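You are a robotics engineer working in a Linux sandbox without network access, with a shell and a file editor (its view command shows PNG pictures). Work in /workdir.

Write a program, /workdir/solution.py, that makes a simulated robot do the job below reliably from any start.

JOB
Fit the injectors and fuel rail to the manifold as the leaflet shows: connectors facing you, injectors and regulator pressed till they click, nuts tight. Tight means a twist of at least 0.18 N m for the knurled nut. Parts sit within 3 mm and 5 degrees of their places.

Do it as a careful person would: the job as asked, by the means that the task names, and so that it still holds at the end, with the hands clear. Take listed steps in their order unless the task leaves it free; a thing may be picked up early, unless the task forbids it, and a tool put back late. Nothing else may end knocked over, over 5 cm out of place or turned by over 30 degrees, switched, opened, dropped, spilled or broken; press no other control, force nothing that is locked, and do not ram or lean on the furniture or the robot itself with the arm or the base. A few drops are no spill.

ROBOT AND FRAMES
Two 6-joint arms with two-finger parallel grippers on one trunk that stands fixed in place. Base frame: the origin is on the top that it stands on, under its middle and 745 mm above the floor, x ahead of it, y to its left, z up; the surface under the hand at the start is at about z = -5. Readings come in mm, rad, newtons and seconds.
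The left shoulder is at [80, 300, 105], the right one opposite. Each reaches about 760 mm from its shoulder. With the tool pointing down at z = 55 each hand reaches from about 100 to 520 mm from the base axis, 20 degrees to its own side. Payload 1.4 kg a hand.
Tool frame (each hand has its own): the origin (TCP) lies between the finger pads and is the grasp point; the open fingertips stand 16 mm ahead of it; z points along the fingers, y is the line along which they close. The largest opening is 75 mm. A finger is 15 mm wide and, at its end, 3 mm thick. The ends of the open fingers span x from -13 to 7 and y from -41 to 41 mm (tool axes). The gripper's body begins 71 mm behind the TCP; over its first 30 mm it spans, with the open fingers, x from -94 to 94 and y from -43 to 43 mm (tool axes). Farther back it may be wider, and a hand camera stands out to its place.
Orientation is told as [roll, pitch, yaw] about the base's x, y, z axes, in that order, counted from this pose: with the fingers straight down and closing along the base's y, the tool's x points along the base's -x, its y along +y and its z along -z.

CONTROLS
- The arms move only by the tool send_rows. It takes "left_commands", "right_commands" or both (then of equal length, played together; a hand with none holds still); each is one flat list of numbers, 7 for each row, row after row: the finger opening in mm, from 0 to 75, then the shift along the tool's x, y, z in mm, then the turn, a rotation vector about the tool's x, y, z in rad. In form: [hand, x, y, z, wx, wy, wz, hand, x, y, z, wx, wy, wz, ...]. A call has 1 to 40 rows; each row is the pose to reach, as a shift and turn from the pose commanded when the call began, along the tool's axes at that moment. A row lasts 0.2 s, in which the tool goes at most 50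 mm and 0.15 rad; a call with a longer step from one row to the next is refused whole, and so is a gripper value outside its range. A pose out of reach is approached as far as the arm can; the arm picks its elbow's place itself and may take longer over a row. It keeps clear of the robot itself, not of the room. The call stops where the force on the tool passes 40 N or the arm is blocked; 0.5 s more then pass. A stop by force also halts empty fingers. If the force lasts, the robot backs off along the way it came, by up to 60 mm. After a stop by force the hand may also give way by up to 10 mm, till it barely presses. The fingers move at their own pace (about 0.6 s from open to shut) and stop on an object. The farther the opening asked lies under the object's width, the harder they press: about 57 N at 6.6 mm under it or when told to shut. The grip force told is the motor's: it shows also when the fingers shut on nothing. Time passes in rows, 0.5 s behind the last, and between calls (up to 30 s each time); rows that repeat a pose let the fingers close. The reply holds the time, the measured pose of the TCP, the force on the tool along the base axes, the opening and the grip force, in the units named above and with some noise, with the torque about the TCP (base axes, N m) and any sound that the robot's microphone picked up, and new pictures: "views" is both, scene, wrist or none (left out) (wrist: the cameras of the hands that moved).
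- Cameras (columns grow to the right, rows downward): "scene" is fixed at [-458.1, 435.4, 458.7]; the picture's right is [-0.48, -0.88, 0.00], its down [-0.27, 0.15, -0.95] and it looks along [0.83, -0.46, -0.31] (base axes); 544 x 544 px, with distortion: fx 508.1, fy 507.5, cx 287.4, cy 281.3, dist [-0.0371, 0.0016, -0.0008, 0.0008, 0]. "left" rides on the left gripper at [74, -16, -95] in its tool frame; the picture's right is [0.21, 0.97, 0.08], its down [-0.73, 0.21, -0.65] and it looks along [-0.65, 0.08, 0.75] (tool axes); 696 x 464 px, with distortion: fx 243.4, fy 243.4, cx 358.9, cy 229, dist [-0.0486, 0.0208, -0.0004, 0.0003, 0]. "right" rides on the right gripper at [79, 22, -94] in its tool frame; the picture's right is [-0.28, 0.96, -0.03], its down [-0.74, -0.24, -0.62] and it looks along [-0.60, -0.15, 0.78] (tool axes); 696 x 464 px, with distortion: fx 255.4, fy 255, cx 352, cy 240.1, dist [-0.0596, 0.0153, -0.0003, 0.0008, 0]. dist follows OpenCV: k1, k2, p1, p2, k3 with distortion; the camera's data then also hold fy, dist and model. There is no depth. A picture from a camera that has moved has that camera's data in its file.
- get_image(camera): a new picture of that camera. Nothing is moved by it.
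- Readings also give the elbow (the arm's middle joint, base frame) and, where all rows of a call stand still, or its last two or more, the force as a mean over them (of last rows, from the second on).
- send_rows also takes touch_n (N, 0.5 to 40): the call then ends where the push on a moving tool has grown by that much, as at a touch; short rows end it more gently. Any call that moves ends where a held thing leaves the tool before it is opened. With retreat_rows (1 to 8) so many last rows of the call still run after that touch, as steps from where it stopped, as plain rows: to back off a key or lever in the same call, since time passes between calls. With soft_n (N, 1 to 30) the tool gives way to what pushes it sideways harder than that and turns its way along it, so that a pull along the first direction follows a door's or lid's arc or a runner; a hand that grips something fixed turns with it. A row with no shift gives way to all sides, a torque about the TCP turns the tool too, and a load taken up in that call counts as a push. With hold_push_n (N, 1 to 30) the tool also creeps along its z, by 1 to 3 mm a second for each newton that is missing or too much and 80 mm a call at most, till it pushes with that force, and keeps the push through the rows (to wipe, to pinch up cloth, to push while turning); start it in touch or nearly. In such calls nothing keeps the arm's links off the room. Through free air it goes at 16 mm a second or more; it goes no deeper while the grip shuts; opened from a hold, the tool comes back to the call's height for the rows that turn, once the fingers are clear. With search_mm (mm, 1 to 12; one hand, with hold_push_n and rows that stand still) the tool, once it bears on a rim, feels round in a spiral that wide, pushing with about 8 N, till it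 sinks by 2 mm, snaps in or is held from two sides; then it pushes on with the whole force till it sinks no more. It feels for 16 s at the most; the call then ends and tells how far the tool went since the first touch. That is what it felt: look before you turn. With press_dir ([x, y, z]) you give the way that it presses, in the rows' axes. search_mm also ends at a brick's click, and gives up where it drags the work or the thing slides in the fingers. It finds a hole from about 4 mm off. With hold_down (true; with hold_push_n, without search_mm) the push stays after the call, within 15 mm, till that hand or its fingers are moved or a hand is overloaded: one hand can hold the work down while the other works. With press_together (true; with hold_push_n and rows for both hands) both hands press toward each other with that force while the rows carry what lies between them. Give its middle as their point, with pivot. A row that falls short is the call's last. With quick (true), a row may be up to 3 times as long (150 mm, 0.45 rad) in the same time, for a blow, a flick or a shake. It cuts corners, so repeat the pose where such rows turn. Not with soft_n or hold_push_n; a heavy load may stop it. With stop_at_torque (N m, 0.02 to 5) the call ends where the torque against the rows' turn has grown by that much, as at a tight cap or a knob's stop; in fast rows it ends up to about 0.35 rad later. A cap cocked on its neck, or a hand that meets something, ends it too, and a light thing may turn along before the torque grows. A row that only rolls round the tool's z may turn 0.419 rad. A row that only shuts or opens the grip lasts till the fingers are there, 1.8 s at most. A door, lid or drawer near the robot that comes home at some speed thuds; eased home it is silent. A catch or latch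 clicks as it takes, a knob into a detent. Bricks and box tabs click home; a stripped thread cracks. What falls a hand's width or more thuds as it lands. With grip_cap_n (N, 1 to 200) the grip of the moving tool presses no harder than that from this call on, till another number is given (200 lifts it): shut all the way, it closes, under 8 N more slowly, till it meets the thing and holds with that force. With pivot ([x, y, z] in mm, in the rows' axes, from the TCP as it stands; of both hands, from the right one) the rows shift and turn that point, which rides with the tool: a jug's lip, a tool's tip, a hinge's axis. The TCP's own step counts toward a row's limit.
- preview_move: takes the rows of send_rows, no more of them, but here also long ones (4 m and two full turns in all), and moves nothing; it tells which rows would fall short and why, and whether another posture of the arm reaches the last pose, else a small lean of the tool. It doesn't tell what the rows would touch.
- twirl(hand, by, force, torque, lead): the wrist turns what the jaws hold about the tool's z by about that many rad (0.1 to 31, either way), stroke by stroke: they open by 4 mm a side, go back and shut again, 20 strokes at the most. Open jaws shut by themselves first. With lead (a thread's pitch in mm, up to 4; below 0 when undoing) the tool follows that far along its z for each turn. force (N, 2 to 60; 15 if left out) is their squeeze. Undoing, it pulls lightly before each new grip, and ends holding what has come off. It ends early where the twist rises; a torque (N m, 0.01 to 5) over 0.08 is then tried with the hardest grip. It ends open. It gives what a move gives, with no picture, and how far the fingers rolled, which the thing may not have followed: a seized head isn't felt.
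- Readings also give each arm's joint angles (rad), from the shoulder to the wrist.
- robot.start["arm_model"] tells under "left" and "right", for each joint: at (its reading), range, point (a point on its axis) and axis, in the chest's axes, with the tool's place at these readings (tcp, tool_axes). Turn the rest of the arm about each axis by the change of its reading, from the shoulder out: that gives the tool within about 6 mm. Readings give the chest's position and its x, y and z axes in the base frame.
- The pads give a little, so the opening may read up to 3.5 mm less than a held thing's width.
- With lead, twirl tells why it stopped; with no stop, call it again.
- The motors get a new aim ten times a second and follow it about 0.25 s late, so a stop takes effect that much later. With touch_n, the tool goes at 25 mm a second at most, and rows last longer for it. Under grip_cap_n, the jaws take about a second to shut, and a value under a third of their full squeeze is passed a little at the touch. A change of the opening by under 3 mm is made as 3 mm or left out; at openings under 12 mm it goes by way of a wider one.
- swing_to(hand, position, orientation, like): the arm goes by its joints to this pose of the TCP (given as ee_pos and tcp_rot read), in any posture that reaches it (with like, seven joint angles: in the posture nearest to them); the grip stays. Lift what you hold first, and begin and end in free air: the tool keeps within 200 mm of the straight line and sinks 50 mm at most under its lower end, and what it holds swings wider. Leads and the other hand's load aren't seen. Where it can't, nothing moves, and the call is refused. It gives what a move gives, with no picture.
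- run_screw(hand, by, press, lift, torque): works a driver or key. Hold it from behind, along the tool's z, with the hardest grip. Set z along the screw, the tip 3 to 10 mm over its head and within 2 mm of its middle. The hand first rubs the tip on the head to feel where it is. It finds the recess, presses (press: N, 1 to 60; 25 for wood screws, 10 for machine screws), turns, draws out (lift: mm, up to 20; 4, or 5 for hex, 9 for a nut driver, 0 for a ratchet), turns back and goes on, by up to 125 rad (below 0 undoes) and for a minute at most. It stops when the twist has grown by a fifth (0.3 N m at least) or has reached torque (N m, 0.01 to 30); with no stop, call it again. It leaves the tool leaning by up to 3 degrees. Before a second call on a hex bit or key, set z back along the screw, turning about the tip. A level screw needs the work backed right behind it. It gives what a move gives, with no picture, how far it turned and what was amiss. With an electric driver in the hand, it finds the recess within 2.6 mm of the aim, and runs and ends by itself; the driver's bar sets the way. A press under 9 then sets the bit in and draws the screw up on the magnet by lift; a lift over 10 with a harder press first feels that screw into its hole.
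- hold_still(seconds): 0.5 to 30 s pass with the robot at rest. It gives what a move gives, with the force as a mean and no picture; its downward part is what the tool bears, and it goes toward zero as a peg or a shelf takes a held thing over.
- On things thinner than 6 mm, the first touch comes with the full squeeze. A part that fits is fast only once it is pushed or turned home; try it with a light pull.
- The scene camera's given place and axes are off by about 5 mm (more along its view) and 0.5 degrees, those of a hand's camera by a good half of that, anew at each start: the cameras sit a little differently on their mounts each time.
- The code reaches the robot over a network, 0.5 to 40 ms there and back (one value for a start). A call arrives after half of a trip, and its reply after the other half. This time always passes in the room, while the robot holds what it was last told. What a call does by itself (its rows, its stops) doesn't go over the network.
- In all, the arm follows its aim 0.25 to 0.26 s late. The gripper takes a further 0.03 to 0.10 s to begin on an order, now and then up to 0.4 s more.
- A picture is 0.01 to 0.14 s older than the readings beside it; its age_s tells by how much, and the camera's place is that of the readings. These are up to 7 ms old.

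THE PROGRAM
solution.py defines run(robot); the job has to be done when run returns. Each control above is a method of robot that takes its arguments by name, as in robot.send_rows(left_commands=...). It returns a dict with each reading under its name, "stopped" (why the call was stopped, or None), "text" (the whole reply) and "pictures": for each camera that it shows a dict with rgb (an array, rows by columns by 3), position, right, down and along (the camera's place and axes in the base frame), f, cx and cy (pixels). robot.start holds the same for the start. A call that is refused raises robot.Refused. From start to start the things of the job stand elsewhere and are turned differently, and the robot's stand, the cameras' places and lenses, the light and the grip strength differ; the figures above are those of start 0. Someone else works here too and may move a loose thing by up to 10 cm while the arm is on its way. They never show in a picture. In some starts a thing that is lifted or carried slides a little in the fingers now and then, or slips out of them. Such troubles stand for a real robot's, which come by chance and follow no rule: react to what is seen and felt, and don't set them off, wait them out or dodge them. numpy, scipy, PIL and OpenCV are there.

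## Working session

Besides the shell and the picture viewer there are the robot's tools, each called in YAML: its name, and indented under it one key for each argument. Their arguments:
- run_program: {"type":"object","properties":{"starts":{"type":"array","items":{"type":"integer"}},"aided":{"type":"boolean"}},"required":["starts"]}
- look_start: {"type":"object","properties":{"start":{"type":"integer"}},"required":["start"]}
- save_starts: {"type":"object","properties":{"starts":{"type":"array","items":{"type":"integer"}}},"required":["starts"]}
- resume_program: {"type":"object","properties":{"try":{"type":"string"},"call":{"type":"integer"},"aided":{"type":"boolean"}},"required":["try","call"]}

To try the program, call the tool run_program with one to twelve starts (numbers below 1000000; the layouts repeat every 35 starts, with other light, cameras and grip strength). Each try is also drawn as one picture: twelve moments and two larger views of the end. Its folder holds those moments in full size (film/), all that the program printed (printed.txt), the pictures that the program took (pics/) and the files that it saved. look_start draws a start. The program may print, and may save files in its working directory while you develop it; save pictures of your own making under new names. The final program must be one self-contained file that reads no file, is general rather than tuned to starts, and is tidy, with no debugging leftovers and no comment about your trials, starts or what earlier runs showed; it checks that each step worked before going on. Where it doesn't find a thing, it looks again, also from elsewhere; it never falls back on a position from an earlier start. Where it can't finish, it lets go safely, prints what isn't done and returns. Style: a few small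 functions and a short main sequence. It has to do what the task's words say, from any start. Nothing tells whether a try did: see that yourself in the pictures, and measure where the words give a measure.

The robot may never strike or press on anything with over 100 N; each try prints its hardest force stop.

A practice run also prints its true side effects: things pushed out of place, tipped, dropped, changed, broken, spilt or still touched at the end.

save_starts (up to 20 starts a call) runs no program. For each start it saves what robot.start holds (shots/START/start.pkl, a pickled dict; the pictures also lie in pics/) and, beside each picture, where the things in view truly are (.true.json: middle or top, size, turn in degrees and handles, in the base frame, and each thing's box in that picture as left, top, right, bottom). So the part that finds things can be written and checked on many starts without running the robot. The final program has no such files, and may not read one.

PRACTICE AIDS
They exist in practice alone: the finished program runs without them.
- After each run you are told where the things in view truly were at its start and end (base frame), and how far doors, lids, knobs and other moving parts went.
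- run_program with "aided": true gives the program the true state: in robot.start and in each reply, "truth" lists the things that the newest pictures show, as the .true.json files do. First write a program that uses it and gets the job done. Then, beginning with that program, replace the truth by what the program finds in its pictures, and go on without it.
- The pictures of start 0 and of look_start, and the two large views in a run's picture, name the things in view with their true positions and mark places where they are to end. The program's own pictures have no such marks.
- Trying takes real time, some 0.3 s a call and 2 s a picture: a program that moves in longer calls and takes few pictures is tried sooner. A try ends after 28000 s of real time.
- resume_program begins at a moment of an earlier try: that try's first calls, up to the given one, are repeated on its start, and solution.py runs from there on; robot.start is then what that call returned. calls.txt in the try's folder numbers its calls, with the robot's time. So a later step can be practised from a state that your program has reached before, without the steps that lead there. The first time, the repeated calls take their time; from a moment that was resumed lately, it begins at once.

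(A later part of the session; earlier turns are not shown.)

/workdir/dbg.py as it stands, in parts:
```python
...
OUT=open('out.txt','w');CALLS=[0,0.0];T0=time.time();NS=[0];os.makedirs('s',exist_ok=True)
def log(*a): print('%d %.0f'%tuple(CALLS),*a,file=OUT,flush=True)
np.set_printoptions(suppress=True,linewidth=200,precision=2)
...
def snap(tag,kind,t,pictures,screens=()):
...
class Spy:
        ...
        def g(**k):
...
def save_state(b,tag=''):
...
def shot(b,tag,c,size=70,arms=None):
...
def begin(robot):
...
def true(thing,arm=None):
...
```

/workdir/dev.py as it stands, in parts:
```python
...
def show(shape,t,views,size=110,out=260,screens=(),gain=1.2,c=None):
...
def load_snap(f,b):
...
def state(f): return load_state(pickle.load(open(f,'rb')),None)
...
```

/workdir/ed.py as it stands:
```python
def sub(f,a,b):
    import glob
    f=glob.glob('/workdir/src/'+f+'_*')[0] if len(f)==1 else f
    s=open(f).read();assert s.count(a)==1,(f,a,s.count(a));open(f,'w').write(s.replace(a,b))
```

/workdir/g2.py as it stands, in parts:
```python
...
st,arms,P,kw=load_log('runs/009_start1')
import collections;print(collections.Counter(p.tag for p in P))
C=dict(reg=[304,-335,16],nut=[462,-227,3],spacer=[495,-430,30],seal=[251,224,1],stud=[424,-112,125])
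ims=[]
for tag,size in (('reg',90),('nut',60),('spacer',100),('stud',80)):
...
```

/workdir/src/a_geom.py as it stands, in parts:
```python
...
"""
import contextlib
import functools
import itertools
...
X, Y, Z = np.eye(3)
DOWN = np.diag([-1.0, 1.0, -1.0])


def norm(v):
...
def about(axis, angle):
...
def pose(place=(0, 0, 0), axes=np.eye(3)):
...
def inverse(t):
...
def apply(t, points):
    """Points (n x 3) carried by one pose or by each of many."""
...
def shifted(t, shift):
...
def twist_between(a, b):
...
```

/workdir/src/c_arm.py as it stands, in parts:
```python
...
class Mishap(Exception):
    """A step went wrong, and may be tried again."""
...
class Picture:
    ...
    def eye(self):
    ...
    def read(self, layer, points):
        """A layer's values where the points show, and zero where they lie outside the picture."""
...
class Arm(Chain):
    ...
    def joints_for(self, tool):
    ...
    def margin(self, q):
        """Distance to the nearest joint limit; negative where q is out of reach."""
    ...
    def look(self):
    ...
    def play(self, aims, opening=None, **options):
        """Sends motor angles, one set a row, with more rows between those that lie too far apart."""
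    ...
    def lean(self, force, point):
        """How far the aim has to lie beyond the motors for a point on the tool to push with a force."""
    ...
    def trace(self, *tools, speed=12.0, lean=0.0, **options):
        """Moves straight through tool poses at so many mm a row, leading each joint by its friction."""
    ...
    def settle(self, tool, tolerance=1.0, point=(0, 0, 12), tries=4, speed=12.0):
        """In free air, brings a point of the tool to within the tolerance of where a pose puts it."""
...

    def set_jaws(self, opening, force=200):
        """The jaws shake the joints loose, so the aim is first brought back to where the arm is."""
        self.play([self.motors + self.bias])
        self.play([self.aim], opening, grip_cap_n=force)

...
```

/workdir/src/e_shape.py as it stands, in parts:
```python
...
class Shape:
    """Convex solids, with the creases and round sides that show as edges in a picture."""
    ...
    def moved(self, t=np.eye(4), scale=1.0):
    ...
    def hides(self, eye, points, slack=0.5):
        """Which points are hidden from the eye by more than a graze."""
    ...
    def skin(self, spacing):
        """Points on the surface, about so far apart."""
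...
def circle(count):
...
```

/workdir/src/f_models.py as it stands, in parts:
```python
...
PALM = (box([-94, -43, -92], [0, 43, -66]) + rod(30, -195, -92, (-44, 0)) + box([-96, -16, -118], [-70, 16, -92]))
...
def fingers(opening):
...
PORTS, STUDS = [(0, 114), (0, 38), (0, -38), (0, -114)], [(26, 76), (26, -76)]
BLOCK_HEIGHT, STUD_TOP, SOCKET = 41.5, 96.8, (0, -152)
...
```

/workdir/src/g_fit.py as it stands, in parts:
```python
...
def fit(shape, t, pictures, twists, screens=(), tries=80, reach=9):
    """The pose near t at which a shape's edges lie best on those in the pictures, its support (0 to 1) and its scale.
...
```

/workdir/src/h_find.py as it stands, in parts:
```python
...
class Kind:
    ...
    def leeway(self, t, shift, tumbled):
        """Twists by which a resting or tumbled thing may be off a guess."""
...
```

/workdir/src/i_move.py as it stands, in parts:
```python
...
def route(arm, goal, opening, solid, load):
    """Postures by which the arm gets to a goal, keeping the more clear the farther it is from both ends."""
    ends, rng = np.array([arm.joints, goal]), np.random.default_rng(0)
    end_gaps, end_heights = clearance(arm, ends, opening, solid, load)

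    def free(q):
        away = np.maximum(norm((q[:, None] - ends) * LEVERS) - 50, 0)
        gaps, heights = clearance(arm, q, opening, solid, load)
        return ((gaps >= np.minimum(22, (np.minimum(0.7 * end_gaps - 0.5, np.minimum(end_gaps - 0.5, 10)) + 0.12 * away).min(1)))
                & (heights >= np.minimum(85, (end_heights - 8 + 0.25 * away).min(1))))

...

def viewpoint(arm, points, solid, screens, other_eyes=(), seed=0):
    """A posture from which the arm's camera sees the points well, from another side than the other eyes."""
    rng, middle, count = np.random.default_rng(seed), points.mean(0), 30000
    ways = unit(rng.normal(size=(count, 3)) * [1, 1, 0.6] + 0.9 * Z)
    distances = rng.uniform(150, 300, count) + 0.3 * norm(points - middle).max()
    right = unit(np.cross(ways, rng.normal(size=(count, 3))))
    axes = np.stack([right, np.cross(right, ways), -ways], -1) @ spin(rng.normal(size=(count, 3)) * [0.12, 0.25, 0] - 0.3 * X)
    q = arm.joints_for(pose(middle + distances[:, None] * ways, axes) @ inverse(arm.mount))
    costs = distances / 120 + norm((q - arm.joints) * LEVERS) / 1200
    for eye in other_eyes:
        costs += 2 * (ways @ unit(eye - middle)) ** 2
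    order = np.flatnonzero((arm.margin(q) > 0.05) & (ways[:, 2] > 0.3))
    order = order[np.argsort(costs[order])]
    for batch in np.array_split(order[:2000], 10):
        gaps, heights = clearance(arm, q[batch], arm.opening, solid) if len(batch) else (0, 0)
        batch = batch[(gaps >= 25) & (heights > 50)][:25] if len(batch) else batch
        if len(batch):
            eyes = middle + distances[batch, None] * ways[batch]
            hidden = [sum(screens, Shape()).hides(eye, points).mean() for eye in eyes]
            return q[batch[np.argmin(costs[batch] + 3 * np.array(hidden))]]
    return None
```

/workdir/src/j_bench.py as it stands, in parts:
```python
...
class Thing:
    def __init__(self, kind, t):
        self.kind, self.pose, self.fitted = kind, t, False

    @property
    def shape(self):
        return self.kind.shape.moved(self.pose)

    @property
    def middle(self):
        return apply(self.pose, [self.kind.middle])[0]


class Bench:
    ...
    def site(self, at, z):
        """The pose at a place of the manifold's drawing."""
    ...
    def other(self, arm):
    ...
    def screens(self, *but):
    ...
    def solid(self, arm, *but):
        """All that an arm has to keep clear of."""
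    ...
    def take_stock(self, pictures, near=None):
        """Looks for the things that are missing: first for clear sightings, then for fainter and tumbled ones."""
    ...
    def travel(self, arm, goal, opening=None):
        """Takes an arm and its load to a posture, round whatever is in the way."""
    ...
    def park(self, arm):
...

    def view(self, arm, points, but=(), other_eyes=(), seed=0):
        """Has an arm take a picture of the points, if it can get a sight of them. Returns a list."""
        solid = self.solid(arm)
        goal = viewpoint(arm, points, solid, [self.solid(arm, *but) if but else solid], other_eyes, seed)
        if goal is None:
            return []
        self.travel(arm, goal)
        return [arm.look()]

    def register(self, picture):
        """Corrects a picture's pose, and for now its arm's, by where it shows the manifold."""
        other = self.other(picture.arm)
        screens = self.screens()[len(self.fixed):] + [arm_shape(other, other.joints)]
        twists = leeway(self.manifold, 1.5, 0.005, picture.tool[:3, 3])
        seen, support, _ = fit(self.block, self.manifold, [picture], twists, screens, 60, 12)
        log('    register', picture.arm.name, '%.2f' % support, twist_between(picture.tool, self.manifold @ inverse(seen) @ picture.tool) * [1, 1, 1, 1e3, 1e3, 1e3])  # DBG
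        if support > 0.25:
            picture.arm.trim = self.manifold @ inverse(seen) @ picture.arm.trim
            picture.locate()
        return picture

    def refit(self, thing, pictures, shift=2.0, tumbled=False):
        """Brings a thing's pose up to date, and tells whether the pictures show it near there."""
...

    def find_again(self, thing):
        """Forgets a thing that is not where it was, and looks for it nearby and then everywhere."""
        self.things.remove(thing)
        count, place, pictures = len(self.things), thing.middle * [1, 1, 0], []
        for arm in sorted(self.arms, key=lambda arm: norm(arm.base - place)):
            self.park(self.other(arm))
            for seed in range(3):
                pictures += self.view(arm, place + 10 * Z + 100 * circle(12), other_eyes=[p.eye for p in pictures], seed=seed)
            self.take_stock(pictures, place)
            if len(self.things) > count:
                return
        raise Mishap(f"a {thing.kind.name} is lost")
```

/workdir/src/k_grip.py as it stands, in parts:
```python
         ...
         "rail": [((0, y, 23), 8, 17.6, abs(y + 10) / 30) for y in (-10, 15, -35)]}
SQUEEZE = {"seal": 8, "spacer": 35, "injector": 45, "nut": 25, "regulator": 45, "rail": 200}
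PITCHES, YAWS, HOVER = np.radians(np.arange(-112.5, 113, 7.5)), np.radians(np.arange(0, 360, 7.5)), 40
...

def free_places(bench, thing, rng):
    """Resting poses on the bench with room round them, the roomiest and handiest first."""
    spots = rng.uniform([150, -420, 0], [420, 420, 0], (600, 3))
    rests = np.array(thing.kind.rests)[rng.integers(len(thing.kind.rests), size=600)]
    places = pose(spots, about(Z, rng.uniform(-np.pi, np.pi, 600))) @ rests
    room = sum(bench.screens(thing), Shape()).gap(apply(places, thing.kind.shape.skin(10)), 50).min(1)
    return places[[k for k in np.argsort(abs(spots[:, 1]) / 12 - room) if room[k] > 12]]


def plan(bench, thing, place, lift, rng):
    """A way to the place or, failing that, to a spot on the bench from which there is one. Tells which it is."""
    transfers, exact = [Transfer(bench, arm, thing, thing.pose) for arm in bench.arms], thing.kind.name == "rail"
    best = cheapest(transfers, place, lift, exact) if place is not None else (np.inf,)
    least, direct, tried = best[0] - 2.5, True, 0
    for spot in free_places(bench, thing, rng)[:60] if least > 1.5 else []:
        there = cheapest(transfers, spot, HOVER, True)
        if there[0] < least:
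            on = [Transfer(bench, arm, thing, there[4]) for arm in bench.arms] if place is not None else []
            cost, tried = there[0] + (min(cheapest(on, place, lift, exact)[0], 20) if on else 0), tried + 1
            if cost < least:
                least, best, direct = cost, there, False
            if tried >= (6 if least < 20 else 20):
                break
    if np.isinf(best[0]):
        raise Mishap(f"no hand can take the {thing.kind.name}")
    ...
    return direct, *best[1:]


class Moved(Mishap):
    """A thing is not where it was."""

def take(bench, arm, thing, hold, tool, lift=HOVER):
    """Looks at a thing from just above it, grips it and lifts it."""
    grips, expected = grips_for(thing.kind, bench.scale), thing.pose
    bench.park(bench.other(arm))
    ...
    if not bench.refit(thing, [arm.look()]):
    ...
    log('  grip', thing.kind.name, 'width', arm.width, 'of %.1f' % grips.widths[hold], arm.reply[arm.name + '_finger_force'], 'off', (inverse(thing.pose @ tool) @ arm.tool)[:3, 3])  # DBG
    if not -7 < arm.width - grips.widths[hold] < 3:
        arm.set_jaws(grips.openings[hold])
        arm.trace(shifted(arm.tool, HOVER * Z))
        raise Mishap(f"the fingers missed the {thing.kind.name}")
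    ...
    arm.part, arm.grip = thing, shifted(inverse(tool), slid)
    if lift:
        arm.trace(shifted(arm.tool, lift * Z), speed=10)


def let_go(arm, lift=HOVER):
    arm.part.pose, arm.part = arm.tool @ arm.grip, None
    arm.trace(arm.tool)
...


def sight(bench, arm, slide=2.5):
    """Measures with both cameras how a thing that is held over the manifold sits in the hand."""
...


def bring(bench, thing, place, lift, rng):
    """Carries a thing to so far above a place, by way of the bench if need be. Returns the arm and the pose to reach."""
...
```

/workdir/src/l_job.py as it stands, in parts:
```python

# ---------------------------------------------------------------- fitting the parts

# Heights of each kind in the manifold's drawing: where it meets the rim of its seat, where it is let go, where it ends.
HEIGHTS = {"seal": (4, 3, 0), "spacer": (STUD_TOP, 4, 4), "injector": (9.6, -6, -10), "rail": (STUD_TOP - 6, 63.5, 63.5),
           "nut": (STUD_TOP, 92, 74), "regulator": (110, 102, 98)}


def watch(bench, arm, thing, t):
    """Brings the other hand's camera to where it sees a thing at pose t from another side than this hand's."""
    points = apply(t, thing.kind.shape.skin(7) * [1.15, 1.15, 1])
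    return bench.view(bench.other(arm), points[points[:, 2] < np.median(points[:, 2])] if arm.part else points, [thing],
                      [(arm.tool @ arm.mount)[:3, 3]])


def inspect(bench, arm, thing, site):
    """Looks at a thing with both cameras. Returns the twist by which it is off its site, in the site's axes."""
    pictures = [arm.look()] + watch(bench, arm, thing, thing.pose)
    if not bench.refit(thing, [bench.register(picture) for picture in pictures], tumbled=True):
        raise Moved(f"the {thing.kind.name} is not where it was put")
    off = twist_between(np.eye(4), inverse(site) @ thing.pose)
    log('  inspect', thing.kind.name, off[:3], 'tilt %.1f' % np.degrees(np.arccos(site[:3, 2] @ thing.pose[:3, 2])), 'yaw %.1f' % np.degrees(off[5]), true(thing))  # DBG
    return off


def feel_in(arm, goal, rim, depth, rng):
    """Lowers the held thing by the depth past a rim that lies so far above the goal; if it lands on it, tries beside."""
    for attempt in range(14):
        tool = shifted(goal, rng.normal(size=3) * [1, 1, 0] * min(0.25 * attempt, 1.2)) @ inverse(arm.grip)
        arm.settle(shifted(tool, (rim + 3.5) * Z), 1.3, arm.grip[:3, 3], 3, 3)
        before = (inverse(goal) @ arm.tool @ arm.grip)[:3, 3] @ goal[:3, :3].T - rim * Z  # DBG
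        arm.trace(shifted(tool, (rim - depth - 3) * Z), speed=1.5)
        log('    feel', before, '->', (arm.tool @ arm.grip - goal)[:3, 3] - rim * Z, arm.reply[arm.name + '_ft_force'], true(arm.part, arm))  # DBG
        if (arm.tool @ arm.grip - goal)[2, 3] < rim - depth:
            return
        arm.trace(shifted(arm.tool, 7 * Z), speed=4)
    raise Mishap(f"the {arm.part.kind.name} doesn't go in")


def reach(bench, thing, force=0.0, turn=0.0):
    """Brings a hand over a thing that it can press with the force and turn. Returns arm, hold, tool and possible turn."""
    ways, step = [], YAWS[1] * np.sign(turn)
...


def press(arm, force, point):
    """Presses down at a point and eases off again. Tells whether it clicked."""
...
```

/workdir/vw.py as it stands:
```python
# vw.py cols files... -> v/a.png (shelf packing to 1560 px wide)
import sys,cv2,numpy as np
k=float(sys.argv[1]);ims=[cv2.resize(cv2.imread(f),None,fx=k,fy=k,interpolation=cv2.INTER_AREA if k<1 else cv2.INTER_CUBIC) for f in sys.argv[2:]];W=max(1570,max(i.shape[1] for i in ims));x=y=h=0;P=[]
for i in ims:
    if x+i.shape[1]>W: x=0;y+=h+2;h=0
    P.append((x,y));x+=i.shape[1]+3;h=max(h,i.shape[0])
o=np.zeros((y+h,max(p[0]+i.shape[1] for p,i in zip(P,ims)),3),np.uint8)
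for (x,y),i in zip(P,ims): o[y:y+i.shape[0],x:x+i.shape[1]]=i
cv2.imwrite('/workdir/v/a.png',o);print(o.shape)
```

View /workdir/v/a.png

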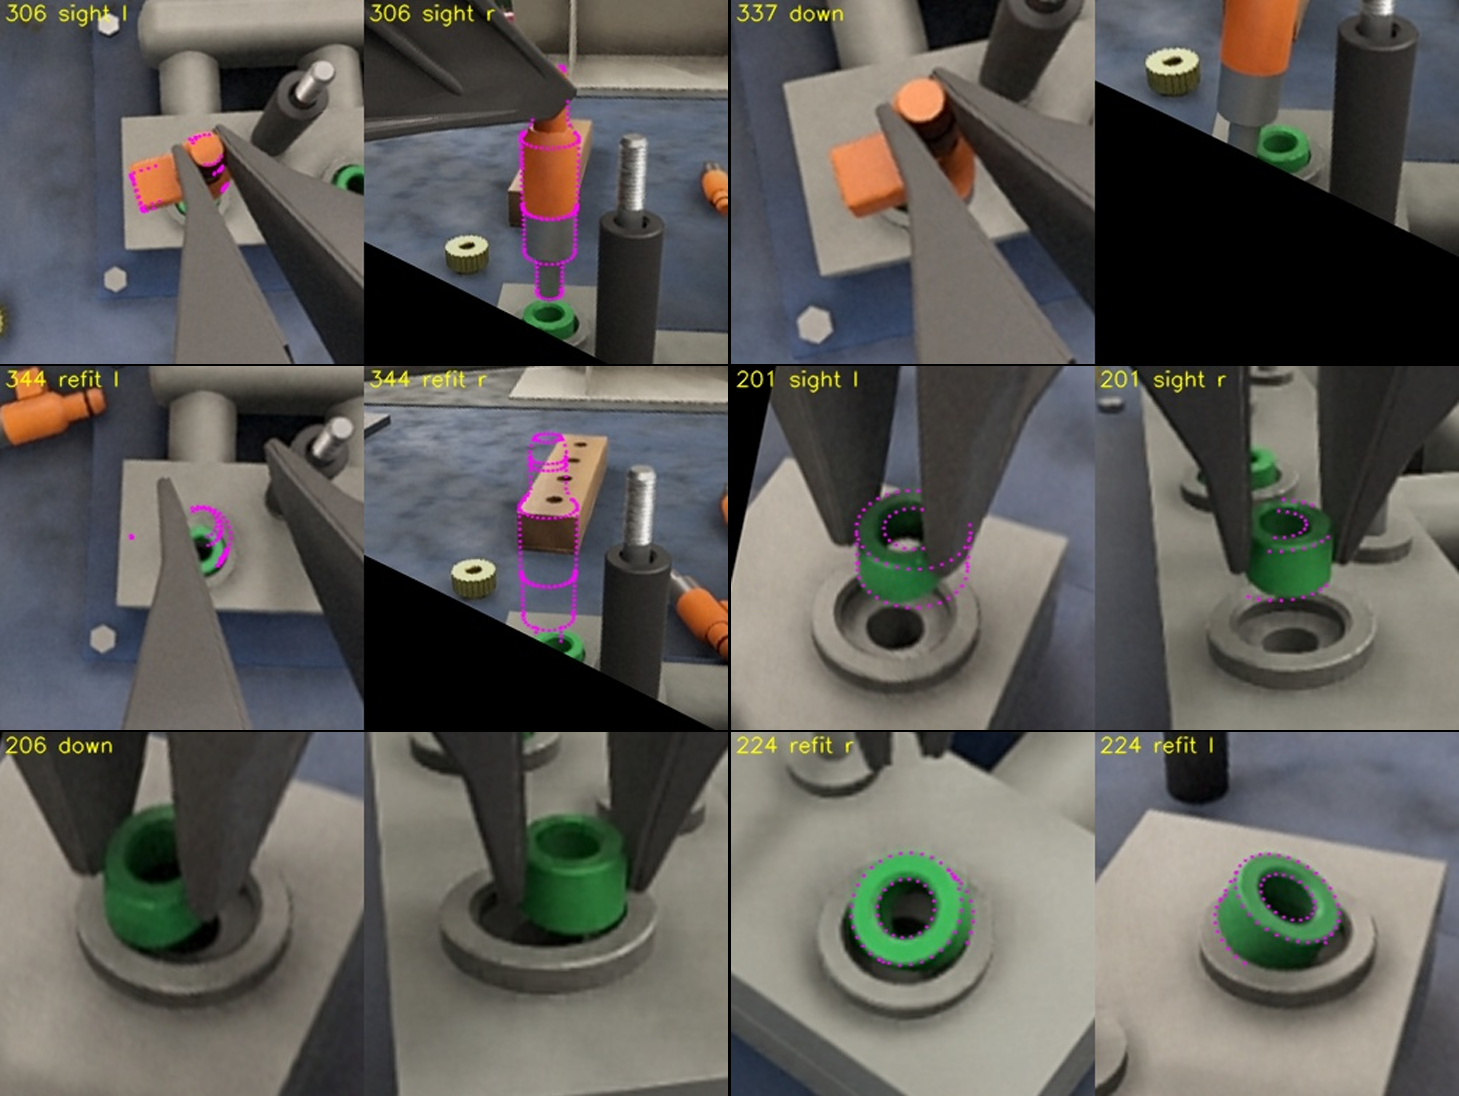

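```bash
cd /workdir && python3 - <<'E'
from ed import sub
sub('g',"eye = apply(inverse(t), [picture.eye])[0]","eye = apply(np.linalg.inv(t), [picture.eye])[0]")
E
cat > e4.py <<'E'
from dev import *
ims=[]
for d in('runs/023_start4','runs/023_start3'):
  for f in sorted(glob.glob(d+'/s/*_sight.pkl'))[:4]:
    b=state(f.replace('sight','state'));k,t,P=load_snap(f,b);a=[a for a in b.arms if a.part][0]
    scr=b.screens()+[(fingers(round(a.width))+PALM).moved(a.tool)];g=inverse(a.tool)@t;g[1,3]=0;t=a.tool@g;R=[]
    for sx in(.95,1,1.05,1.1,1.15):
      for sy in(.7,.75,.8,.85,.9,.95,1):
        t2=t.copy();t2[:3,:3]=a.tool[:3,:3]@np.diag([sx,sy,1])@g[:3,:3]
        tw=leeway(t,[2.5,.8,2.5],[.012,.06,.012],apply(a.tool,[10*Z])[0],a.tool[:3,:3]);t3,s,_=fit(k.shape,t2,P,tw,scr,30,12);R.append((s,sx,sy,t3))
    R.sort(key=lambda r:-r[0]);print(f[-22:],'w %.2f'%(a.width/20/b.scale),[('%.2f'%r[0],r[1],r[2]) for r in R[:3]],(inverse(a.tool)@R[0][3])[:3,3]-g[:3,3]);ims+=show(k.shape,R[0][3],P,50,190,scr)
cv2.imwrite('v/a.png',np.vstack([np.hstack(ims[:8]),np.hstack(ims[8:])]))
E
python3 e4.py
cat > p12.py <<'E'
def run(robot):
    robot=Spy(robot);rng=np.random.default_rng(0)
    try:
        b=begin(robot);arm=[a for a in b.arms if a.part][0];th=arm.part
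        t=arm.tool@arm.grip;site=min((b.site(at,9.6) for at in PORTS),key=lambda s:norm((s-t)[:3,3]));off=twist_between(np.eye(4),inverse(site)@t);goal=site@pose(axes=about(Z,off[5]));log(off)
        def rep(tag): shot(b,tag,apply(site,[35*Z])[0],130);log(tag,(arm.tool@arm.grip-goal)[:3,3],arm.reply[arm.name+'_ft_force'],true(th,arm))
        tool=goal@inverse(arm.grip)
        arm.settle(shifted(tool,3.5*Z),1.3,arm.grip[:3,3],3,3);rep('over')
        for z in(-7,-12,-16):
            arm.trace(shifted(tool,z*Z),speed=1.5);rep('z%d'%z)
        for F in(4,8,12,16,20,25):
            arm.trace(shifted(tool,((arm.tool@arm.grip-goal)[2,3]-2)*Z),speed=.4,lean=arm.lean(-F*Z,site[:3,3]));rep('F%d'%F)
            if 'click' in arm.reply['text']: break
        arm.play(np.linspace(arm.aim,arm.motors,5));rep('relaxed');let_go(arm);shot(b,'free',apply(site,[35*Z])[0],130);log(true(th))
        inspect(b,arm,th,site)
    except Exception: log(traceback.format_exc()[-600:])
E
python3 build.py p12.py runs/023_start4/s/0306_state.pkl
```

```text
tart4/s/0089_sight.pkl w 0.74 [('0.56', 0.95, 0.85), ('0.55', 0.95, 0.8), ('0.53', 0.95, 0.95)] [0.06 0.65 0.3 ]
tart4/s/0127_sight.pkl w 0.74 [('0.51', 1, 0.75), ('0.51', 0.95, 0.8), ('0.50', 1, 0.8)] [-0.12 -0.11  0.31]
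tart4/s/0164_sight.pkl w 0.72 [('0.57', 1, 0.7), ('0.56', 0.95, 0.75), ('0.56', 1, 0.75)] [0.21 0.35 0.  ]
tart4/s/0201_sight.pkl w 0.76 [('0.46', 0.95, 0.8), ('0.46', 0.95, 0.75), ('0.43', 1, 0.8)] [-0.05  1.17  0.23]
tart3/s/0087_sight.pkl w 0.75 [('0.48', 0.95, 0.8), ('0.47', 0.95, 0.85), ('0.46', 0.95, 0.75)] [-0.33  0.15  1.12]
tart3/s/0127_sight.pkl w 0.75 [('0.52', 1, 1), ('0.50', 1, 0.8), ('0.49', 0.95, 1)] [ 0.71 -2.2   0.92]
tart3/s/0170_sight.pkl w 0.75 [('0.60', 1, 0.8), ('0.57', 1, 0.75), ('0.57', 0.95, 0.8)] [ 0.27 -0.15 -0.01]
tart3/s/0204_sight.pkl w 0.75 [('0.56', 0.95, 0.85), ('0.55', 1, 0.8), ('0.53', 1, 0.85)] [-1.04  0.75  0.45]
1593 lines
```

resume_program:
  try: "023_start4"
  call: 306
  aided: true

```text
start 4: the program ran to its end; ended at 519 s after 42 calls; force stops 0; side effects: none; picture: runs/024_start4/film.png
truly, at the start (base frame, mm): injector seal middle [410.0, -310.0, -4.0], turned -164.0 degrees; injector seal middle [443.0, 121.0, -4.0], turned 47.0 degrees; injector seal middle [237.0, 34.0, -4.0], turned -133.0 degrees; fuel rail middle [206.0, -195.0, 13.0], turned -82.0 degrees; rail spacer middle [476.0, -285.0, 22.0], turned -92.0 degrees; rail spacer middle [434.0, -440.0, 22.0], turned 135.0 degrees; orange injector middle [538.0, 290.0, 0.0], turned 62.0 degrees; orange injector middle [261.0, -56.0, 0.0], turned -167.0 degrees; orange injector middle [107.0, 71.0, 0.0], turned -54.0 degrees; orange injector middle [448.0, 255.0, 0.0], turned 7.0 degrees; knurled nut middle [266.0, -481.0, -2.0], turned 91.0 degrees; pressure regulator middle [561.0, -364.0, 9.0], turned -20.0 degrees; regulator stand middle [363.0, -370.0, 19.0], turned 66.0 degrees; injector stand middle [323.0, 255.0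, 4.0], turned -86.0 degrees; leaflet middle [632.0, 1.0, 131.0], turned -78.0 degrees; leaflet middle [392.0, 665.0, 131.0], turned -171.0 degrees
truly, at the end (base frame, mm): injector seal middle [394.0, -121.0, 35.0], turned -96.0 degrees; injector seal middle [372.0, 20.0, 35.0], turned -131.0 degrees; injector seal middle [407.0, -191.0, 38.0], turned 77.0 degrees; injector seal middle [383.0, -51.0, 35.0], turned -167.0 degrees; fuel rail middle [206.0, -195.0, 13.0], turned -82.0 degrees; rail spacer middle [402.0, -11.0, 65.0], turned -154.0 degrees; rail spacer middle [423.0, -152.0, 65.0], turned -122.0 degrees; orange injector middle [538.0, 290.0, 0.0], turned 62.0 degrees; orange injector middle [369.0, 27.0, 62.0], turned -161.0 degrees; orange injector middle [107.0, 71.0, 0.0], turned -54.0 degrees; orange injector middle [448.0, 255.0, 0.0], turned 7.0 degrees; knurled nut middle [300.0, 121.0, -2.0], turned -179.0 degrees; knurled nut middle [266.0, -481.0, -2.0], turned 91.0 degrees; pressure regulator middle [561.0, -364.0, 9.0], turned -20.0 degrees; leaflet middle [632.0, 1.0, 131.0], turned -78.0 degrees; injector stand middle [323.0, 255.0, 4.0], turned -86.0 degrees
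```

View /workdir/v/a.png

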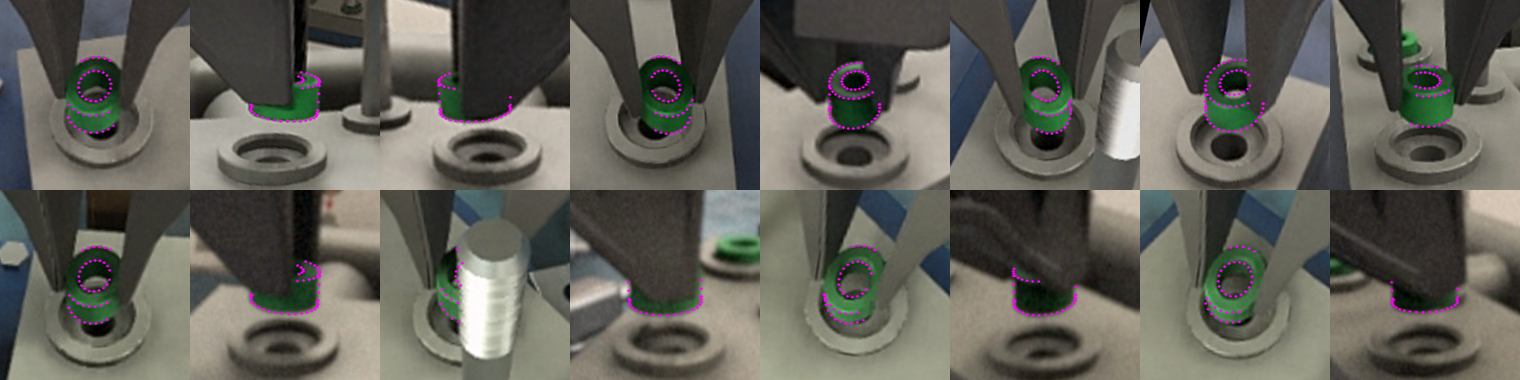

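```bash
cd /workdir && cut -c1-220 runs/024_start4/out.txt; python3 vw.py 1 runs/024_start4/s/*.jpg
```

```text
306 0 [-0.39  1.68  8.84  0.01  0.02 -1.29]
307 484     settle left 1 [-0.26 -0.1  -0.19] [ 2.25 -1.43 -2.83 -2.99  8.57  0.45]
309 484 over [-0.26 -0.1   3.31] [0.8, -1.7, 0.4] [([369.0, 26.0, 83.0], 'tilt', 1, 'yaw', -159.0, [41.0, 125.0])]
312 486 z-7 [ 0.08 -0.37 -4.07] [-1.2, 0.0, 1.0] [([369.0, 26.0, 76.0], 'tilt', 1, 'yaw', -160.0, [34.0, 117.0])]
315 488 z-12 [ 1.42  0.76 -4.45] [-1.0, -1.0, 2.8] [([370.0, 26.0, 75.0], 'tilt', 1, 'yaw', -160.0, [33.0, 117.0])]
318 490 z-16 [ 1.46  0.66 -4.75] [-0.6, -0.6, 3.4] [([370.0, 26.0, 75.0], 'tilt', 1, 'yaw', -160.0, [33.0, 117.0])]
321 493 F4 [-0.64  1.34 -6.41] [-1.1, 1.2, 2.7] [([369.0, 26.0, 74.0], 'tilt', 1, 'yaw', -160.0, [33.0, 116.0])]
324 496 F8 [ -2.22   1.57 -12.21] [0.1, 0.6, 4.9] [([369.0, 27.0, 69.0], 'tilt', 1, 'yaw', -160.0, [27.0, 111.0])]
327 499 F12 [ -2.56   2.4  -15.34] [0.0, 0.2, 12.3] [([369.0, 27.0, 67.0], 'tilt', 1, 'yaw', -161.0, [25.0, 109.0])]
330 503 F16 [ -3.27   2.84 -20.3 ] [0.2, -0.3, 16.7] [([369.0, 27.0, 63.0], 'tilt', 1, 'yaw', -161.0, [21.0, 104.0])]
333 506 F20 [ -3.78   2.93 -21.31] [-0.3, -1.1, 21.6] [([369.0, 27.0, 62.0], 'tilt', 1, 'yaw', -161.0, [21.0, 104.0])]
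336 511 F25 [ -4.9    4.76 -23.35] [-1.0, 0.6, 26.0] [([369.0, 27.0, 62.0], 'tilt', 0, 'yaw', -161.0, [21.0, 104.0])]
339 513 relaxed [ -0.33   1.55 -16.74] [0.9, 0.4, 0.3] [([369.0, 27.0, 62.0], 'tilt', 0, 'yaw', -161.0, [21.0, 104.0])]
345 517 [([369.0, 27.0, 62.0], 'tilt', 0, 'yaw', -161.0, [21.0, 104.0])]
346 517   travel right 1 [ 0.41  0.46  1.36  1.11  0.83 -0.8 ]
348 518     register left 0.59 [ 0.42 -0.34  0.49 -0.33  2.96 -1.73]
348 518     register right 0.47 [-0.37 -2.1  -1.35  1.36  0.13  2.74]
348 518     refit injector 0.53 1.25 [-0.07 -1.4  -0.41 -0.78  1.14 -0.16]
348 518   inspect injector [ -0.4    0.22 -17.15] tilt 0.5 yaw -75.5 [([369.0, 27.0, 62.0], 'tilt', 0, 'yaw', -161.0, [21.0, 104.0])]
(1308, 1566, 3)
```

View /workdir/v/a.png

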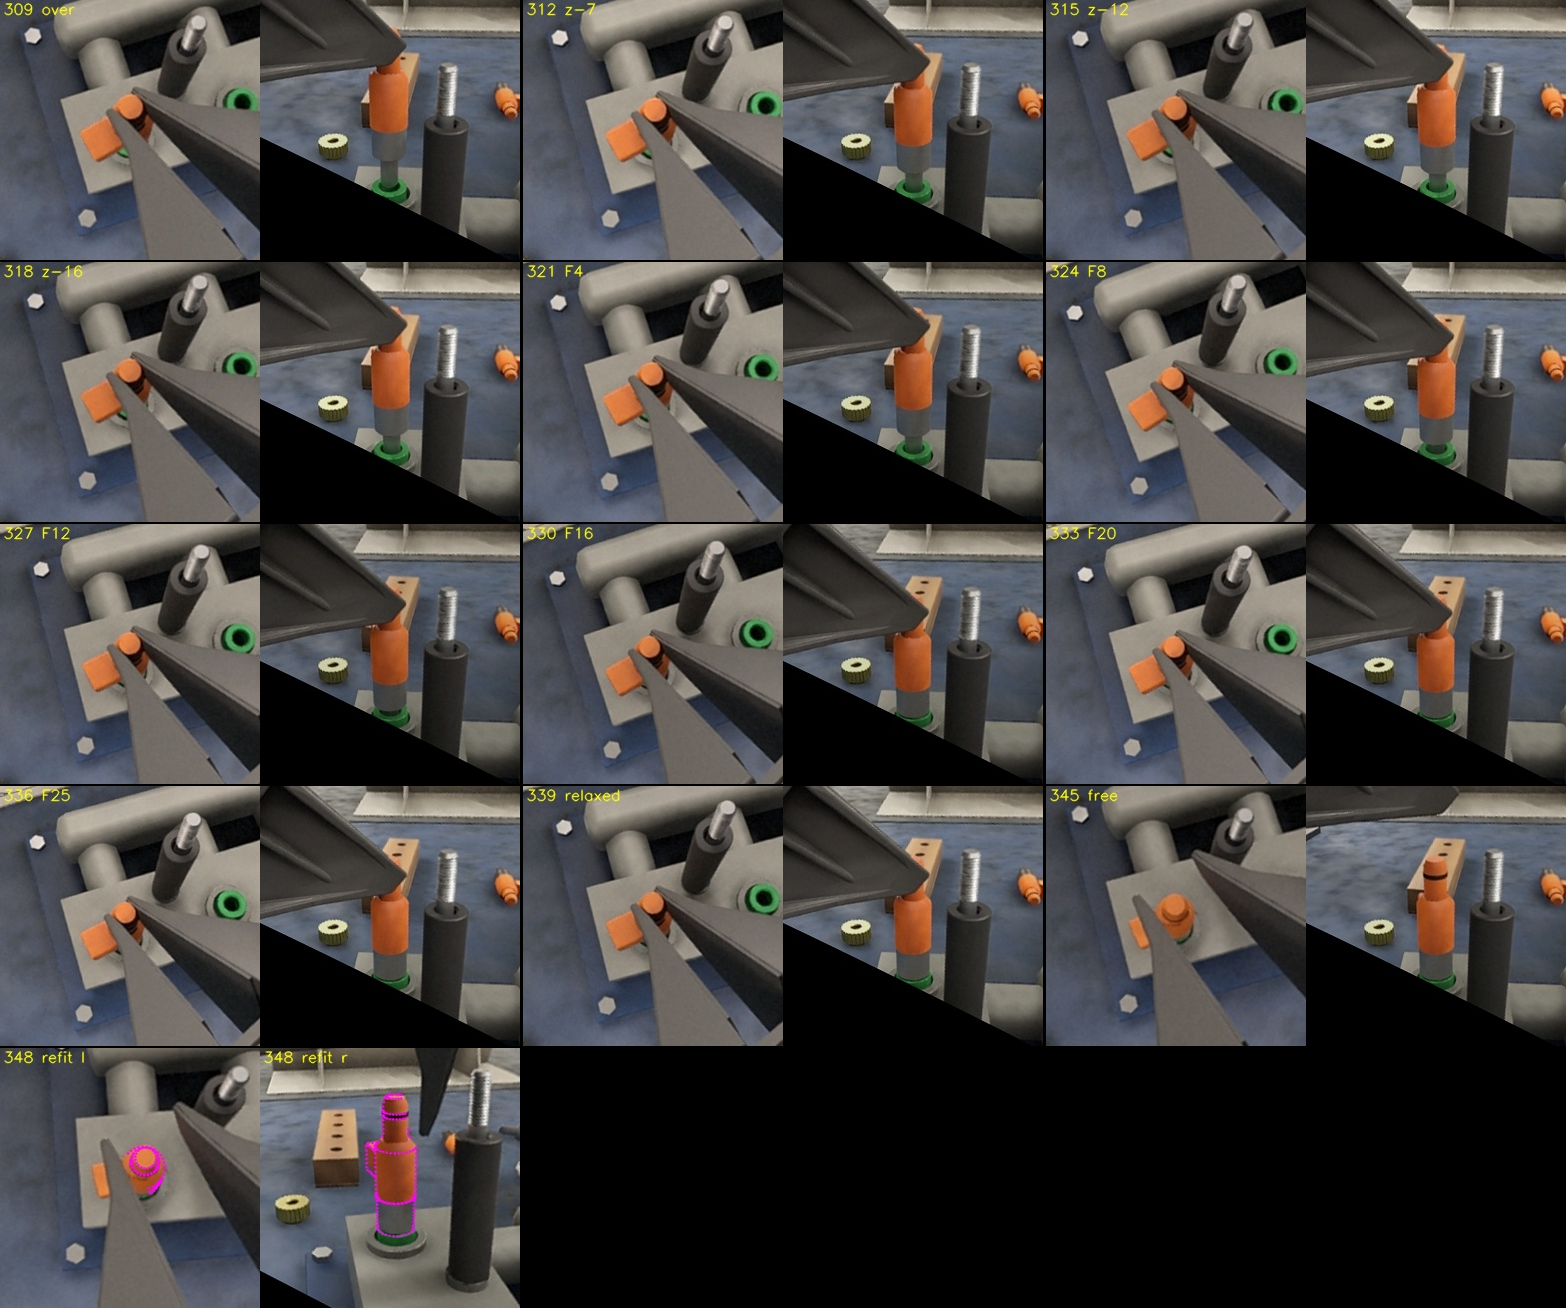

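```bash
cd /workdir && python3 - <<'E'
from ed import sub
sub('c','''    def set_jaws(self''','''    def rise(self, height):
        """Goes straight up by so much, or as far as the arm can."""
        tools = shifted(self.tool, np.linspace(0, height, 9)[1:, None] * Z)
        tools = tools[self.margin(self.joints_for(tools)) > 0]
        if len(tools):
            self.trace(tools[-1], speed=10)

    def set_jaws(self''')
sub('c','''    @property
    def width(self):''','''    @property
    def held(self):
        return self.tool @ self.grip

    @property
    def width(self):''')
sub('k','''    if not -7 < arm.width - grips.widths[hold] < 3:
        arm.set_jaws(grips.openings[hold])
        arm.trace(shifted(arm.tool, HOVER * Z))''','''    if not (-9 if thing.kind.name == "seal" else -4.5) < arm.width - grips.widths[hold] < 3:
        arm.set_jaws(grips.openings[hold])
        arm.rise(HOVER)''')
sub('k','''    if lift:
        arm.trace(shifted(arm.tool, lift * Z), speed=10)''','''    arm.rise(HOVER)''')
sub('k',"hold, tool, lift=HOVER):","hold, tool):")
sub('k','''def let_go(arm, lift=HOVER):
    arm.part.pose, arm.part = arm.tool @ arm.grip, None''','''def let_go(arm):
    arm.part.pose, arm.part = arm.held, None''')
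sub('k','''    arm.trace(shifted(arm.tool, lift * Z), speed=10)
''','''    arm.rise(HOVER)
''')
sub('k','"seal": 8,','"seal": 7,')
s=open('src/k_grip.py').read();a=s.index('def sight(');b=s.index('def bring(')
s=s[:a]+'''def sight(bench, arm):
    """Measures with both cameras how a thing that is held over the manifold sits in the hand."""
    kind, pictures = arm.part.kind, [bench.register(hand.look()) for hand in bench.arms]
    screens = bench.screens() + [(fingers(round(arm.width)) + PALM).moved(arm.tool)]
    pads, across, fits = apply(arm.tool, [10 * Z])[0], arm.grip[1] * [1, 1, 1, 0], []
    squash = np.eye(4) - np.outer(across, across) * (1 - (arm.width + 1) / (20 * bench.scale) if kind.name == "seal" else 0)
    for slide, tries, worth in (2.5, 60, 1), (6, 200, 0.85):
        twists = leeway(arm.held, [slide, 0.5, slide], [0.012, 0.025 * slide, 0.012], pads, arm.tool[:3, :3])
        t, support, _ = fit(kind.shape, arm.held @ squash, pictures, twists, screens, tries, 7 + 2 * slide)
        fits.append((worth * support, t @ np.linalg.inv(squash)))
        if support > 0.8 * kind.support:
            break
    support, t = max(fits, key=lambda one: one[0])
    log('    sight', kind.name, '%.2f' % support, len(fits), (twist_between(arm.held, t).reshape(2, 3) @ arm.tool[:3, :3] * [[1], [57]]).ravel())  # DBG
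    snap('sight', kind, t @ squash, pictures, screens)  # DBG
    if support > 0.4 * kind.support:
        arm.grip = inverse(arm.tool) @ t


def put_down(bench, arm, place):
    thing, tool = arm.part, place @ inverse(arm.grip)
    bench.travel(arm, arm.joints_for(shifted(tool, HOVER * Z)))
    arm.settle(shifted(tool, 8 * Z), 2)
    arm.trace(shifted(tool, -1.5 * Z), speed=3)
    let_go(arm)
    thing.pose = place


def bring(bench, thing, place, lift):
    """Carries a thing to so far above a place, by way of the bench if need be. Returns the arm and the pose to reach."""
    for _ in range(4):
        direct, arm, hold, tool, goal = plan(bench, thing, place, lift)
        take(bench, arm, thing, hold, tool)
        if direct:
            bench.travel(arm, arm.joints_for(shifted(goal @ tool, lift * Z)))
            return arm, goal
        put_down(bench, arm, goal)
    raise Mishap(f"the {thing.kind.name} can't be brought to its place")
'''
s=s.replace('def plan(bench, thing, place, lift, rng)','def plan(bench, thing, place, lift)').replace('free_places(bench, thing, rng)','free_places(bench, thing)').replace('rng.','RANDOM.')
open('src/k_grip.py','w').write(s)
sub('a',"DOWN = np.diag([-1.0, 1.0, -1.0])\n","DOWN = np.diag([-1.0, 1.0, -1.0])\nRANDOM = np.random.default_rng(0)\n")
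sub('i','''other_eyes=(), seed=0):''','''other_eyes):''')
sub('i','''rng, middle, count = np.random.default_rng(seed), points.mean(0), 30000''','''middle, count = points.mean(0), 30000''')
sub('i','''ends, rng = np.array([arm.joints, goal]), np.random.default_rng(0)''','''ends = np.array([arm.joints, goal])
    if np.isnan(goal).any():
        raise Mishap("a pose is out of reach")''')
s=open('src/i_move.py').read().replace('rng.','RANDOM.');open('src/i_move.py','w').write(s)
s=open('src/j_bench.py').read();a=s.index('    def view(');b=s.index('    def register(');c=s.index('    def find_again(')
s=s[:a]+'''    def view(self, arms, points, but=(), other_eyes=()):
        """Has the arms in turn take pictures of the points, each from another side, as far as they can."""
        pictures = []
        for arm in arms:
            goal = viewpoint(arm, points, self.solid(arm), self.solid(arm, *but), [*other_eyes, *(p.eye for p in pictures)])
            with contextlib.suppress(Mishap):
                self.travel(arm, goal, opening=0)
                pictures.append(arm.look())
        return pictures

'''+s[b:c]+'''    def search(self, place):
        """Looks round a place from several sides for things that are missing."""
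        for arm in self.arms:
            self.park(arm)
        arm = min(self.arms, key=lambda arm: norm(arm.base - place))
        pictures = self.view([arm] * 4, place * [1, 1, 0] + 10 * Z + 100 * circle(12))
        if pictures:
            self.take_stock(pictures, place)

    def loose(self, name):
        """The things of a kind that are not fitted yet; if none is known, the whole bench is searched."""
        for x, y in [*itertools.product((400, 200, 570), (100, -100, 300, -300, 470, -470))] * 2:
            things = [thing for thing in self.things if thing.kind.name == name and not thing.fitted]
            if things:
                return things
            self.search(np.array([x, y, 0.0]))
        raise Mishap(f"no {name} was found")
'''
s=s.replace("self.kind, self.pose, self.fitted = kind, t, False","self.kind, self.pose, self.fitted, self.fast, self.mishaps = kind, t, False, False, 0")
open('src/j_bench.py','w').write(s)
sub('i',"sum(screens, Shape()).hides(eye, points)","screen.hides(eye, points)")
sub('i',"solid, screens, other_eyes","solid, screen, other_eyes")
sub('i',"    return None\n","    return np.full(6, np.nan)\n")
sub('i',"[:25] if len(batch)","[:60] if len(batch)")
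sub('i',"np.array_split(order[:2000], 10)","np.array_split(order[:3000], 10)")

s=open('src/l_job.py').read();a=s.index('def reach(');b=s.index('def press(')
open('src/l_job.py','w').write('''

# ---------------------------------------------------------------- fitting the parts

# Heights in the manifold's drawing: of the seat's rim, below which the part has entered, and of its end place;
# then how far off the middle it may be when it has entered, and the push with which it is set in.
Seat = collections.namedtuple("Seat", "rim entered end play push")
SEATS = {"seal": Seat(4, 6, 0, 1.3, 0), "spacer": Seat(STUD_TOP, 93, 4, 3, 1), "injector": Seat(9.6, 7.3, -8.6, 2.5, 8),
         "rail": Seat(STUD_TOP - 6, 87, 63.5, 3, 10), "nut": Seat(STUD_TOP, 95, 74, 2, 2), "regulator": Seat(110, 107.5, 98, 2.5, 8)}


def offset(site, t):
    """How far a pose is off a site: sideways, upward, by tilt and by turn."""
    local = inverse(site) @ t
    return norm(local[:2, 3]), local[2, 3], np.arccos(min(local[2, 2], 1)), np.arctan2(local[1, 0], local[0, 0])


def inspect(bench, arm, thing):
    """Measures with both cameras where a thing is on the manifold."""
    pictures = bench.view([arm, bench.other(arm)], apply(thing.pose, thing.kind.shape.skin(7)), [thing])
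    if not bench.refit(thing, [bench.register(picture) for picture in pictures], tumbled=True):
        raise Moved(f"the {thing.kind.name} is not where it was put")


def watch(bench, arm):
    """Brings the other hand's camera to where it sees the held thing, from another side than this hand's."""
    points = apply(arm.held, arm.part.kind.shape.skin(7) * [1.15, 1.15, 1])
    bench.view([bench.other(arm)], points[points[:, 2] < np.median(points[:, 2])], [arm.part],
               apply(arm.tool, [arm.mount[:3, 3], 999 * Y]))


def feel_in(bench, arm, goal, seat):
    """Lowers the held thing into the mouth of its seat; if it lands on the rim, measures and tries again."""
    rim, entered = (np.array(seat[:2]) - seat.end) * bench.scale
    for attempt in range(12):
        arm.settle(shifted(goal, (rim + 9) * Z) @ inverse(arm.grip), 2, arm.grip[:3, 3])
        if attempt % 4 == 0:
            watch(bench, arm)
        sight(bench, arm)
        if not attempt: save_state(bench, 'over ' + arm.part.kind.name)  # DBG
        tool = shifted(goal, RANDOM.normal(size=3) * [1, 1, 0] * min(0.15 * attempt, 0.8)) @ inverse(arm.grip)
        arm.settle(shifted(tool, (rim + 3.5) * Z), 1.1, arm.grip[:3, 3], 3, 3)
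        before = (arm.held - goal)[:3, 3] - rim * Z  # DBG
        arm.trace(shifted(tool, (entered - 4) * Z), speed=1.5)
        felt = (arm.held - goal)[:3, 3] - rim * Z  # DBG
        if offset(goal, arm.held)[1] < entered + 1:
            sight(bench, arm)
        aside, height, _, _ = offset(goal, arm.held)
        log('    feel', before, '->', felt, 'seen', (arm.held - goal)[:3, 3] - rim * Z, arm.reply[arm.name + '_ft_force'], true(arm.part, arm))  # DBG
        if aside < seat.play and height < entered:
            return
        arm.rise(rim + 6 - height)
    raise Mishap(f"the {arm.part.kind.name} doesn't go in")


def press(arm, force, point, tool=None):
    """Goes down to a tool pose while it presses at a point, and eases off again. Tells whether it clicked."""
    tool = arm.tool if tool is None else tool
    arm.trace(shifted(tool, -Z), speed=(norm((tool - arm.tool)[:3, 3]) + 1) / 12, lean=arm.lean(-force * Z, point))
    clicked = "click" in arm.reply["text"]
    log('    press', force, (arm.tool - tool)[:3, 3], arm.reply[arm.name + '_ft_force'], clicked)  # DBG
    arm.play(np.linspace(arm.aim, arm.motors + arm.bias, 5)[1:])
    return clicked or "click" in arm.reply["text"]


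def set_in(bench, thing, site):
    """Brings a thing to its site and sets it in far enough to stay there."""
    seat = SEATS[thing.kind.name]
    arm, goal = bring(bench, thing, site, (seat.rim - seat.end) * bench.scale + 18)
    feel_in(bench, arm, goal, seat)
    save_state(bench, 'in ' + thing.kind.name)  # DBG
    if seat.push:
        bench.park(bench.other(arm))
        thing.fast = press(arm, seat.push, goal[:3, 3], goal @ inverse(arm.grip))
    let_go(arm)
    return arm


'''+s[a:b]+'''def push_seal(bench, thing, site):
    """Pushes a seal that lies on its ring down into it, with the fingertips."""
    thing.pose = shifted(site, Z)
    arm, _, tool, _ = reach(bench, thing, 20)
    arm.opening = 4
    arm.settle(shifted(thing.pose @ tool, 13 * Z), 1.2)
    press(arm, 18, thing.middle, shifted(thing.pose @ tool, 2 * Z))
    arm.rise(HOVER)
    return arm


def close_on(bench, thing, site, force, turn):
    """Grips a thing that stands in its seat. Returns the arm, its pose with the thing upright, and the possible turn."""
    leaning, (_, height, _, yaw) = thing.pose, offset(site, thing.pose)
    thing.pose = site @ pose(height * Z, about(Z, yaw))
    arm, _, tool, turn = reach(bench, thing, force, turn)
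    near = pose((leaning @ tool)[:3, 3], (thing.pose @ tool)[:3, :3])
    arm.settle(shifted(near, 20 * Z), 1.5)
    arm.settle(near, 1.5, tries=2, speed=5)
    arm.set_jaws(0)
    return arm, thing.pose @ tool, turn


def swivel(arm, tool, axis, angle, sink=0.0, **options):
    """Takes the hand from a tool pose round the z axis of another pose."""
    shares = np.linspace(0, 1, 2 + int(abs(angle) / 0.12))[1:]
    arm.trace(*axis @ pose(-np.outer(shares * sink, Z), about(Z, shares * angle)) @ inverse(axis) @ tool, speed=44, **options)


def click_in(bench, thing, site):
    """Turns a thing in its seat the right way round or, if it is so already, presses it till it clicks."""
    turn = 0 if thing.kind.round else -offset(site, thing.pose)[3]
    if abs(turn) > 0.045:
        arm, tool, turn = close_on(bench, thing, site, 0, turn)
        swivel(arm, tool, site, turn)
        thing.pose = thing.pose @ pose(axes=about(Z, turn))
        log('    turned', arm.reply[arm.name + '_torque'], arm.width)  # DBG
    else:
        arm, tool, _ = close_on(bench, thing, site, 30, 0)
        tool = shifted(tool, -offset(site, thing.pose)[1] * Z)
        thing.fast = any(press(arm, force, site[:3, 3], tool) for force in (14, 22, 28, 33)) or thing.fast
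        thing.pose = pose(site[:3, 3], thing.pose[:3, :3])
    arm.set_jaws(arm.width + 14)
    arm.rise(HOVER)
    return arm


def recover(bench):
    """After a mishap, puts back what a hand still holds and gets the hands clear."""
    for arm in bench.arms:
        with contextlib.suppress(Mishap):
            if arm.part and arm.width > 4:
                arm.rise(HOVER)
                bench.park(bench.other(arm))
                put_down(bench, arm, arm.part.pose)
        with contextlib.suppress(Mishap):
            if arm.part:
                let_go(arm)
            elif arm.tool[2, 3] < 200:
                arm.set_jaws(arm.width + 12)
                arm.rise(HOVER)


def install(bench, name, at, finish):
    """Works at one site until a part is seen to sit there as it should."""
    seat = SEATS[name]
    site = bench.site(at, seat.end)
    for _ in range(14):
        thing = min(bench.loose(name), key=lambda thing: norm((thing.pose - site)[:3, 3]) * (1 + thing.mishaps))
        aside, height, tilt, _ = offset(site, thing.pose)
        try:
            entered = aside < 3 and tilt < 0.25 and height < (seat.entered - seat.end) * bench.scale + 1
            inspect(bench, (finish if entered else set_in)(bench, thing, site), thing)
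        except Mishap as mishap:
            log('MISHAP', mishap, traceback.extract_tb(mishap.__traceback__)[-2].name)  # DBG
            thing.mishaps += 1
            lost = isinstance(mishap, Moved) or any(arm.part and arm.width < 4 for arm in bench.arms)
            recover(bench)
            if lost:
                bench.things.remove(thing)
                bench.search(thing.middle)
            continue
        aside, height, tilt, yaw = offset(site, thing.pose)
        log('  inspect', name, 'aside %.1f height %.1f tilt %.1f yaw %.1f' % (aside, height, 57.3 * tilt, 57.3 * yaw), thing.fast, true(thing))  # DBG
        thing.fitted = (aside < 2.5 and height < 1.5 and tilt < 0.08 and (thing.kind.round or abs(yaw) < 0.06)
                        and (thing.fast or name in ("seal", "spacer", "rail")))
        save_state(bench, ('done ' if thing.fitted else 'seen ') + name)  # DBG
        if thing.fitted:
            return
    raise Mishap(f"a {name} could not be fitted")
''')
sub('a',"import contextlib\n","import collections\nimport contextlib\n")
sub('dbg.py',"def log(*a)","import collections\ndef log(*a)")
E
cat > p10.py <<'E'
def run(robot):
    robot=Spy(robot)
    try:
        b=begin(robot)
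        for n,sites,f in(('seal',PORTS,push_seal),('spacer',STUDS,set_in),('injector',PORTS,click_in)):
            for at in sites:
                if not any(t.fitted and t.kind.name==n and offset(b.site(at,0),t.pose)[0]<9 for t in b.things): install(b,n,at,f)
        th=b.loose('rail')[0];site=b.site((0,0),63.5);inspect(b,set_in(b,th,site),th);log(offset(site,th.pose),true(th));save_state(b,'rail')
    except Exception: log(traceback.format_exc()[-600:])
E
python3 build.py p10.py
```

```text
1677 lines
```

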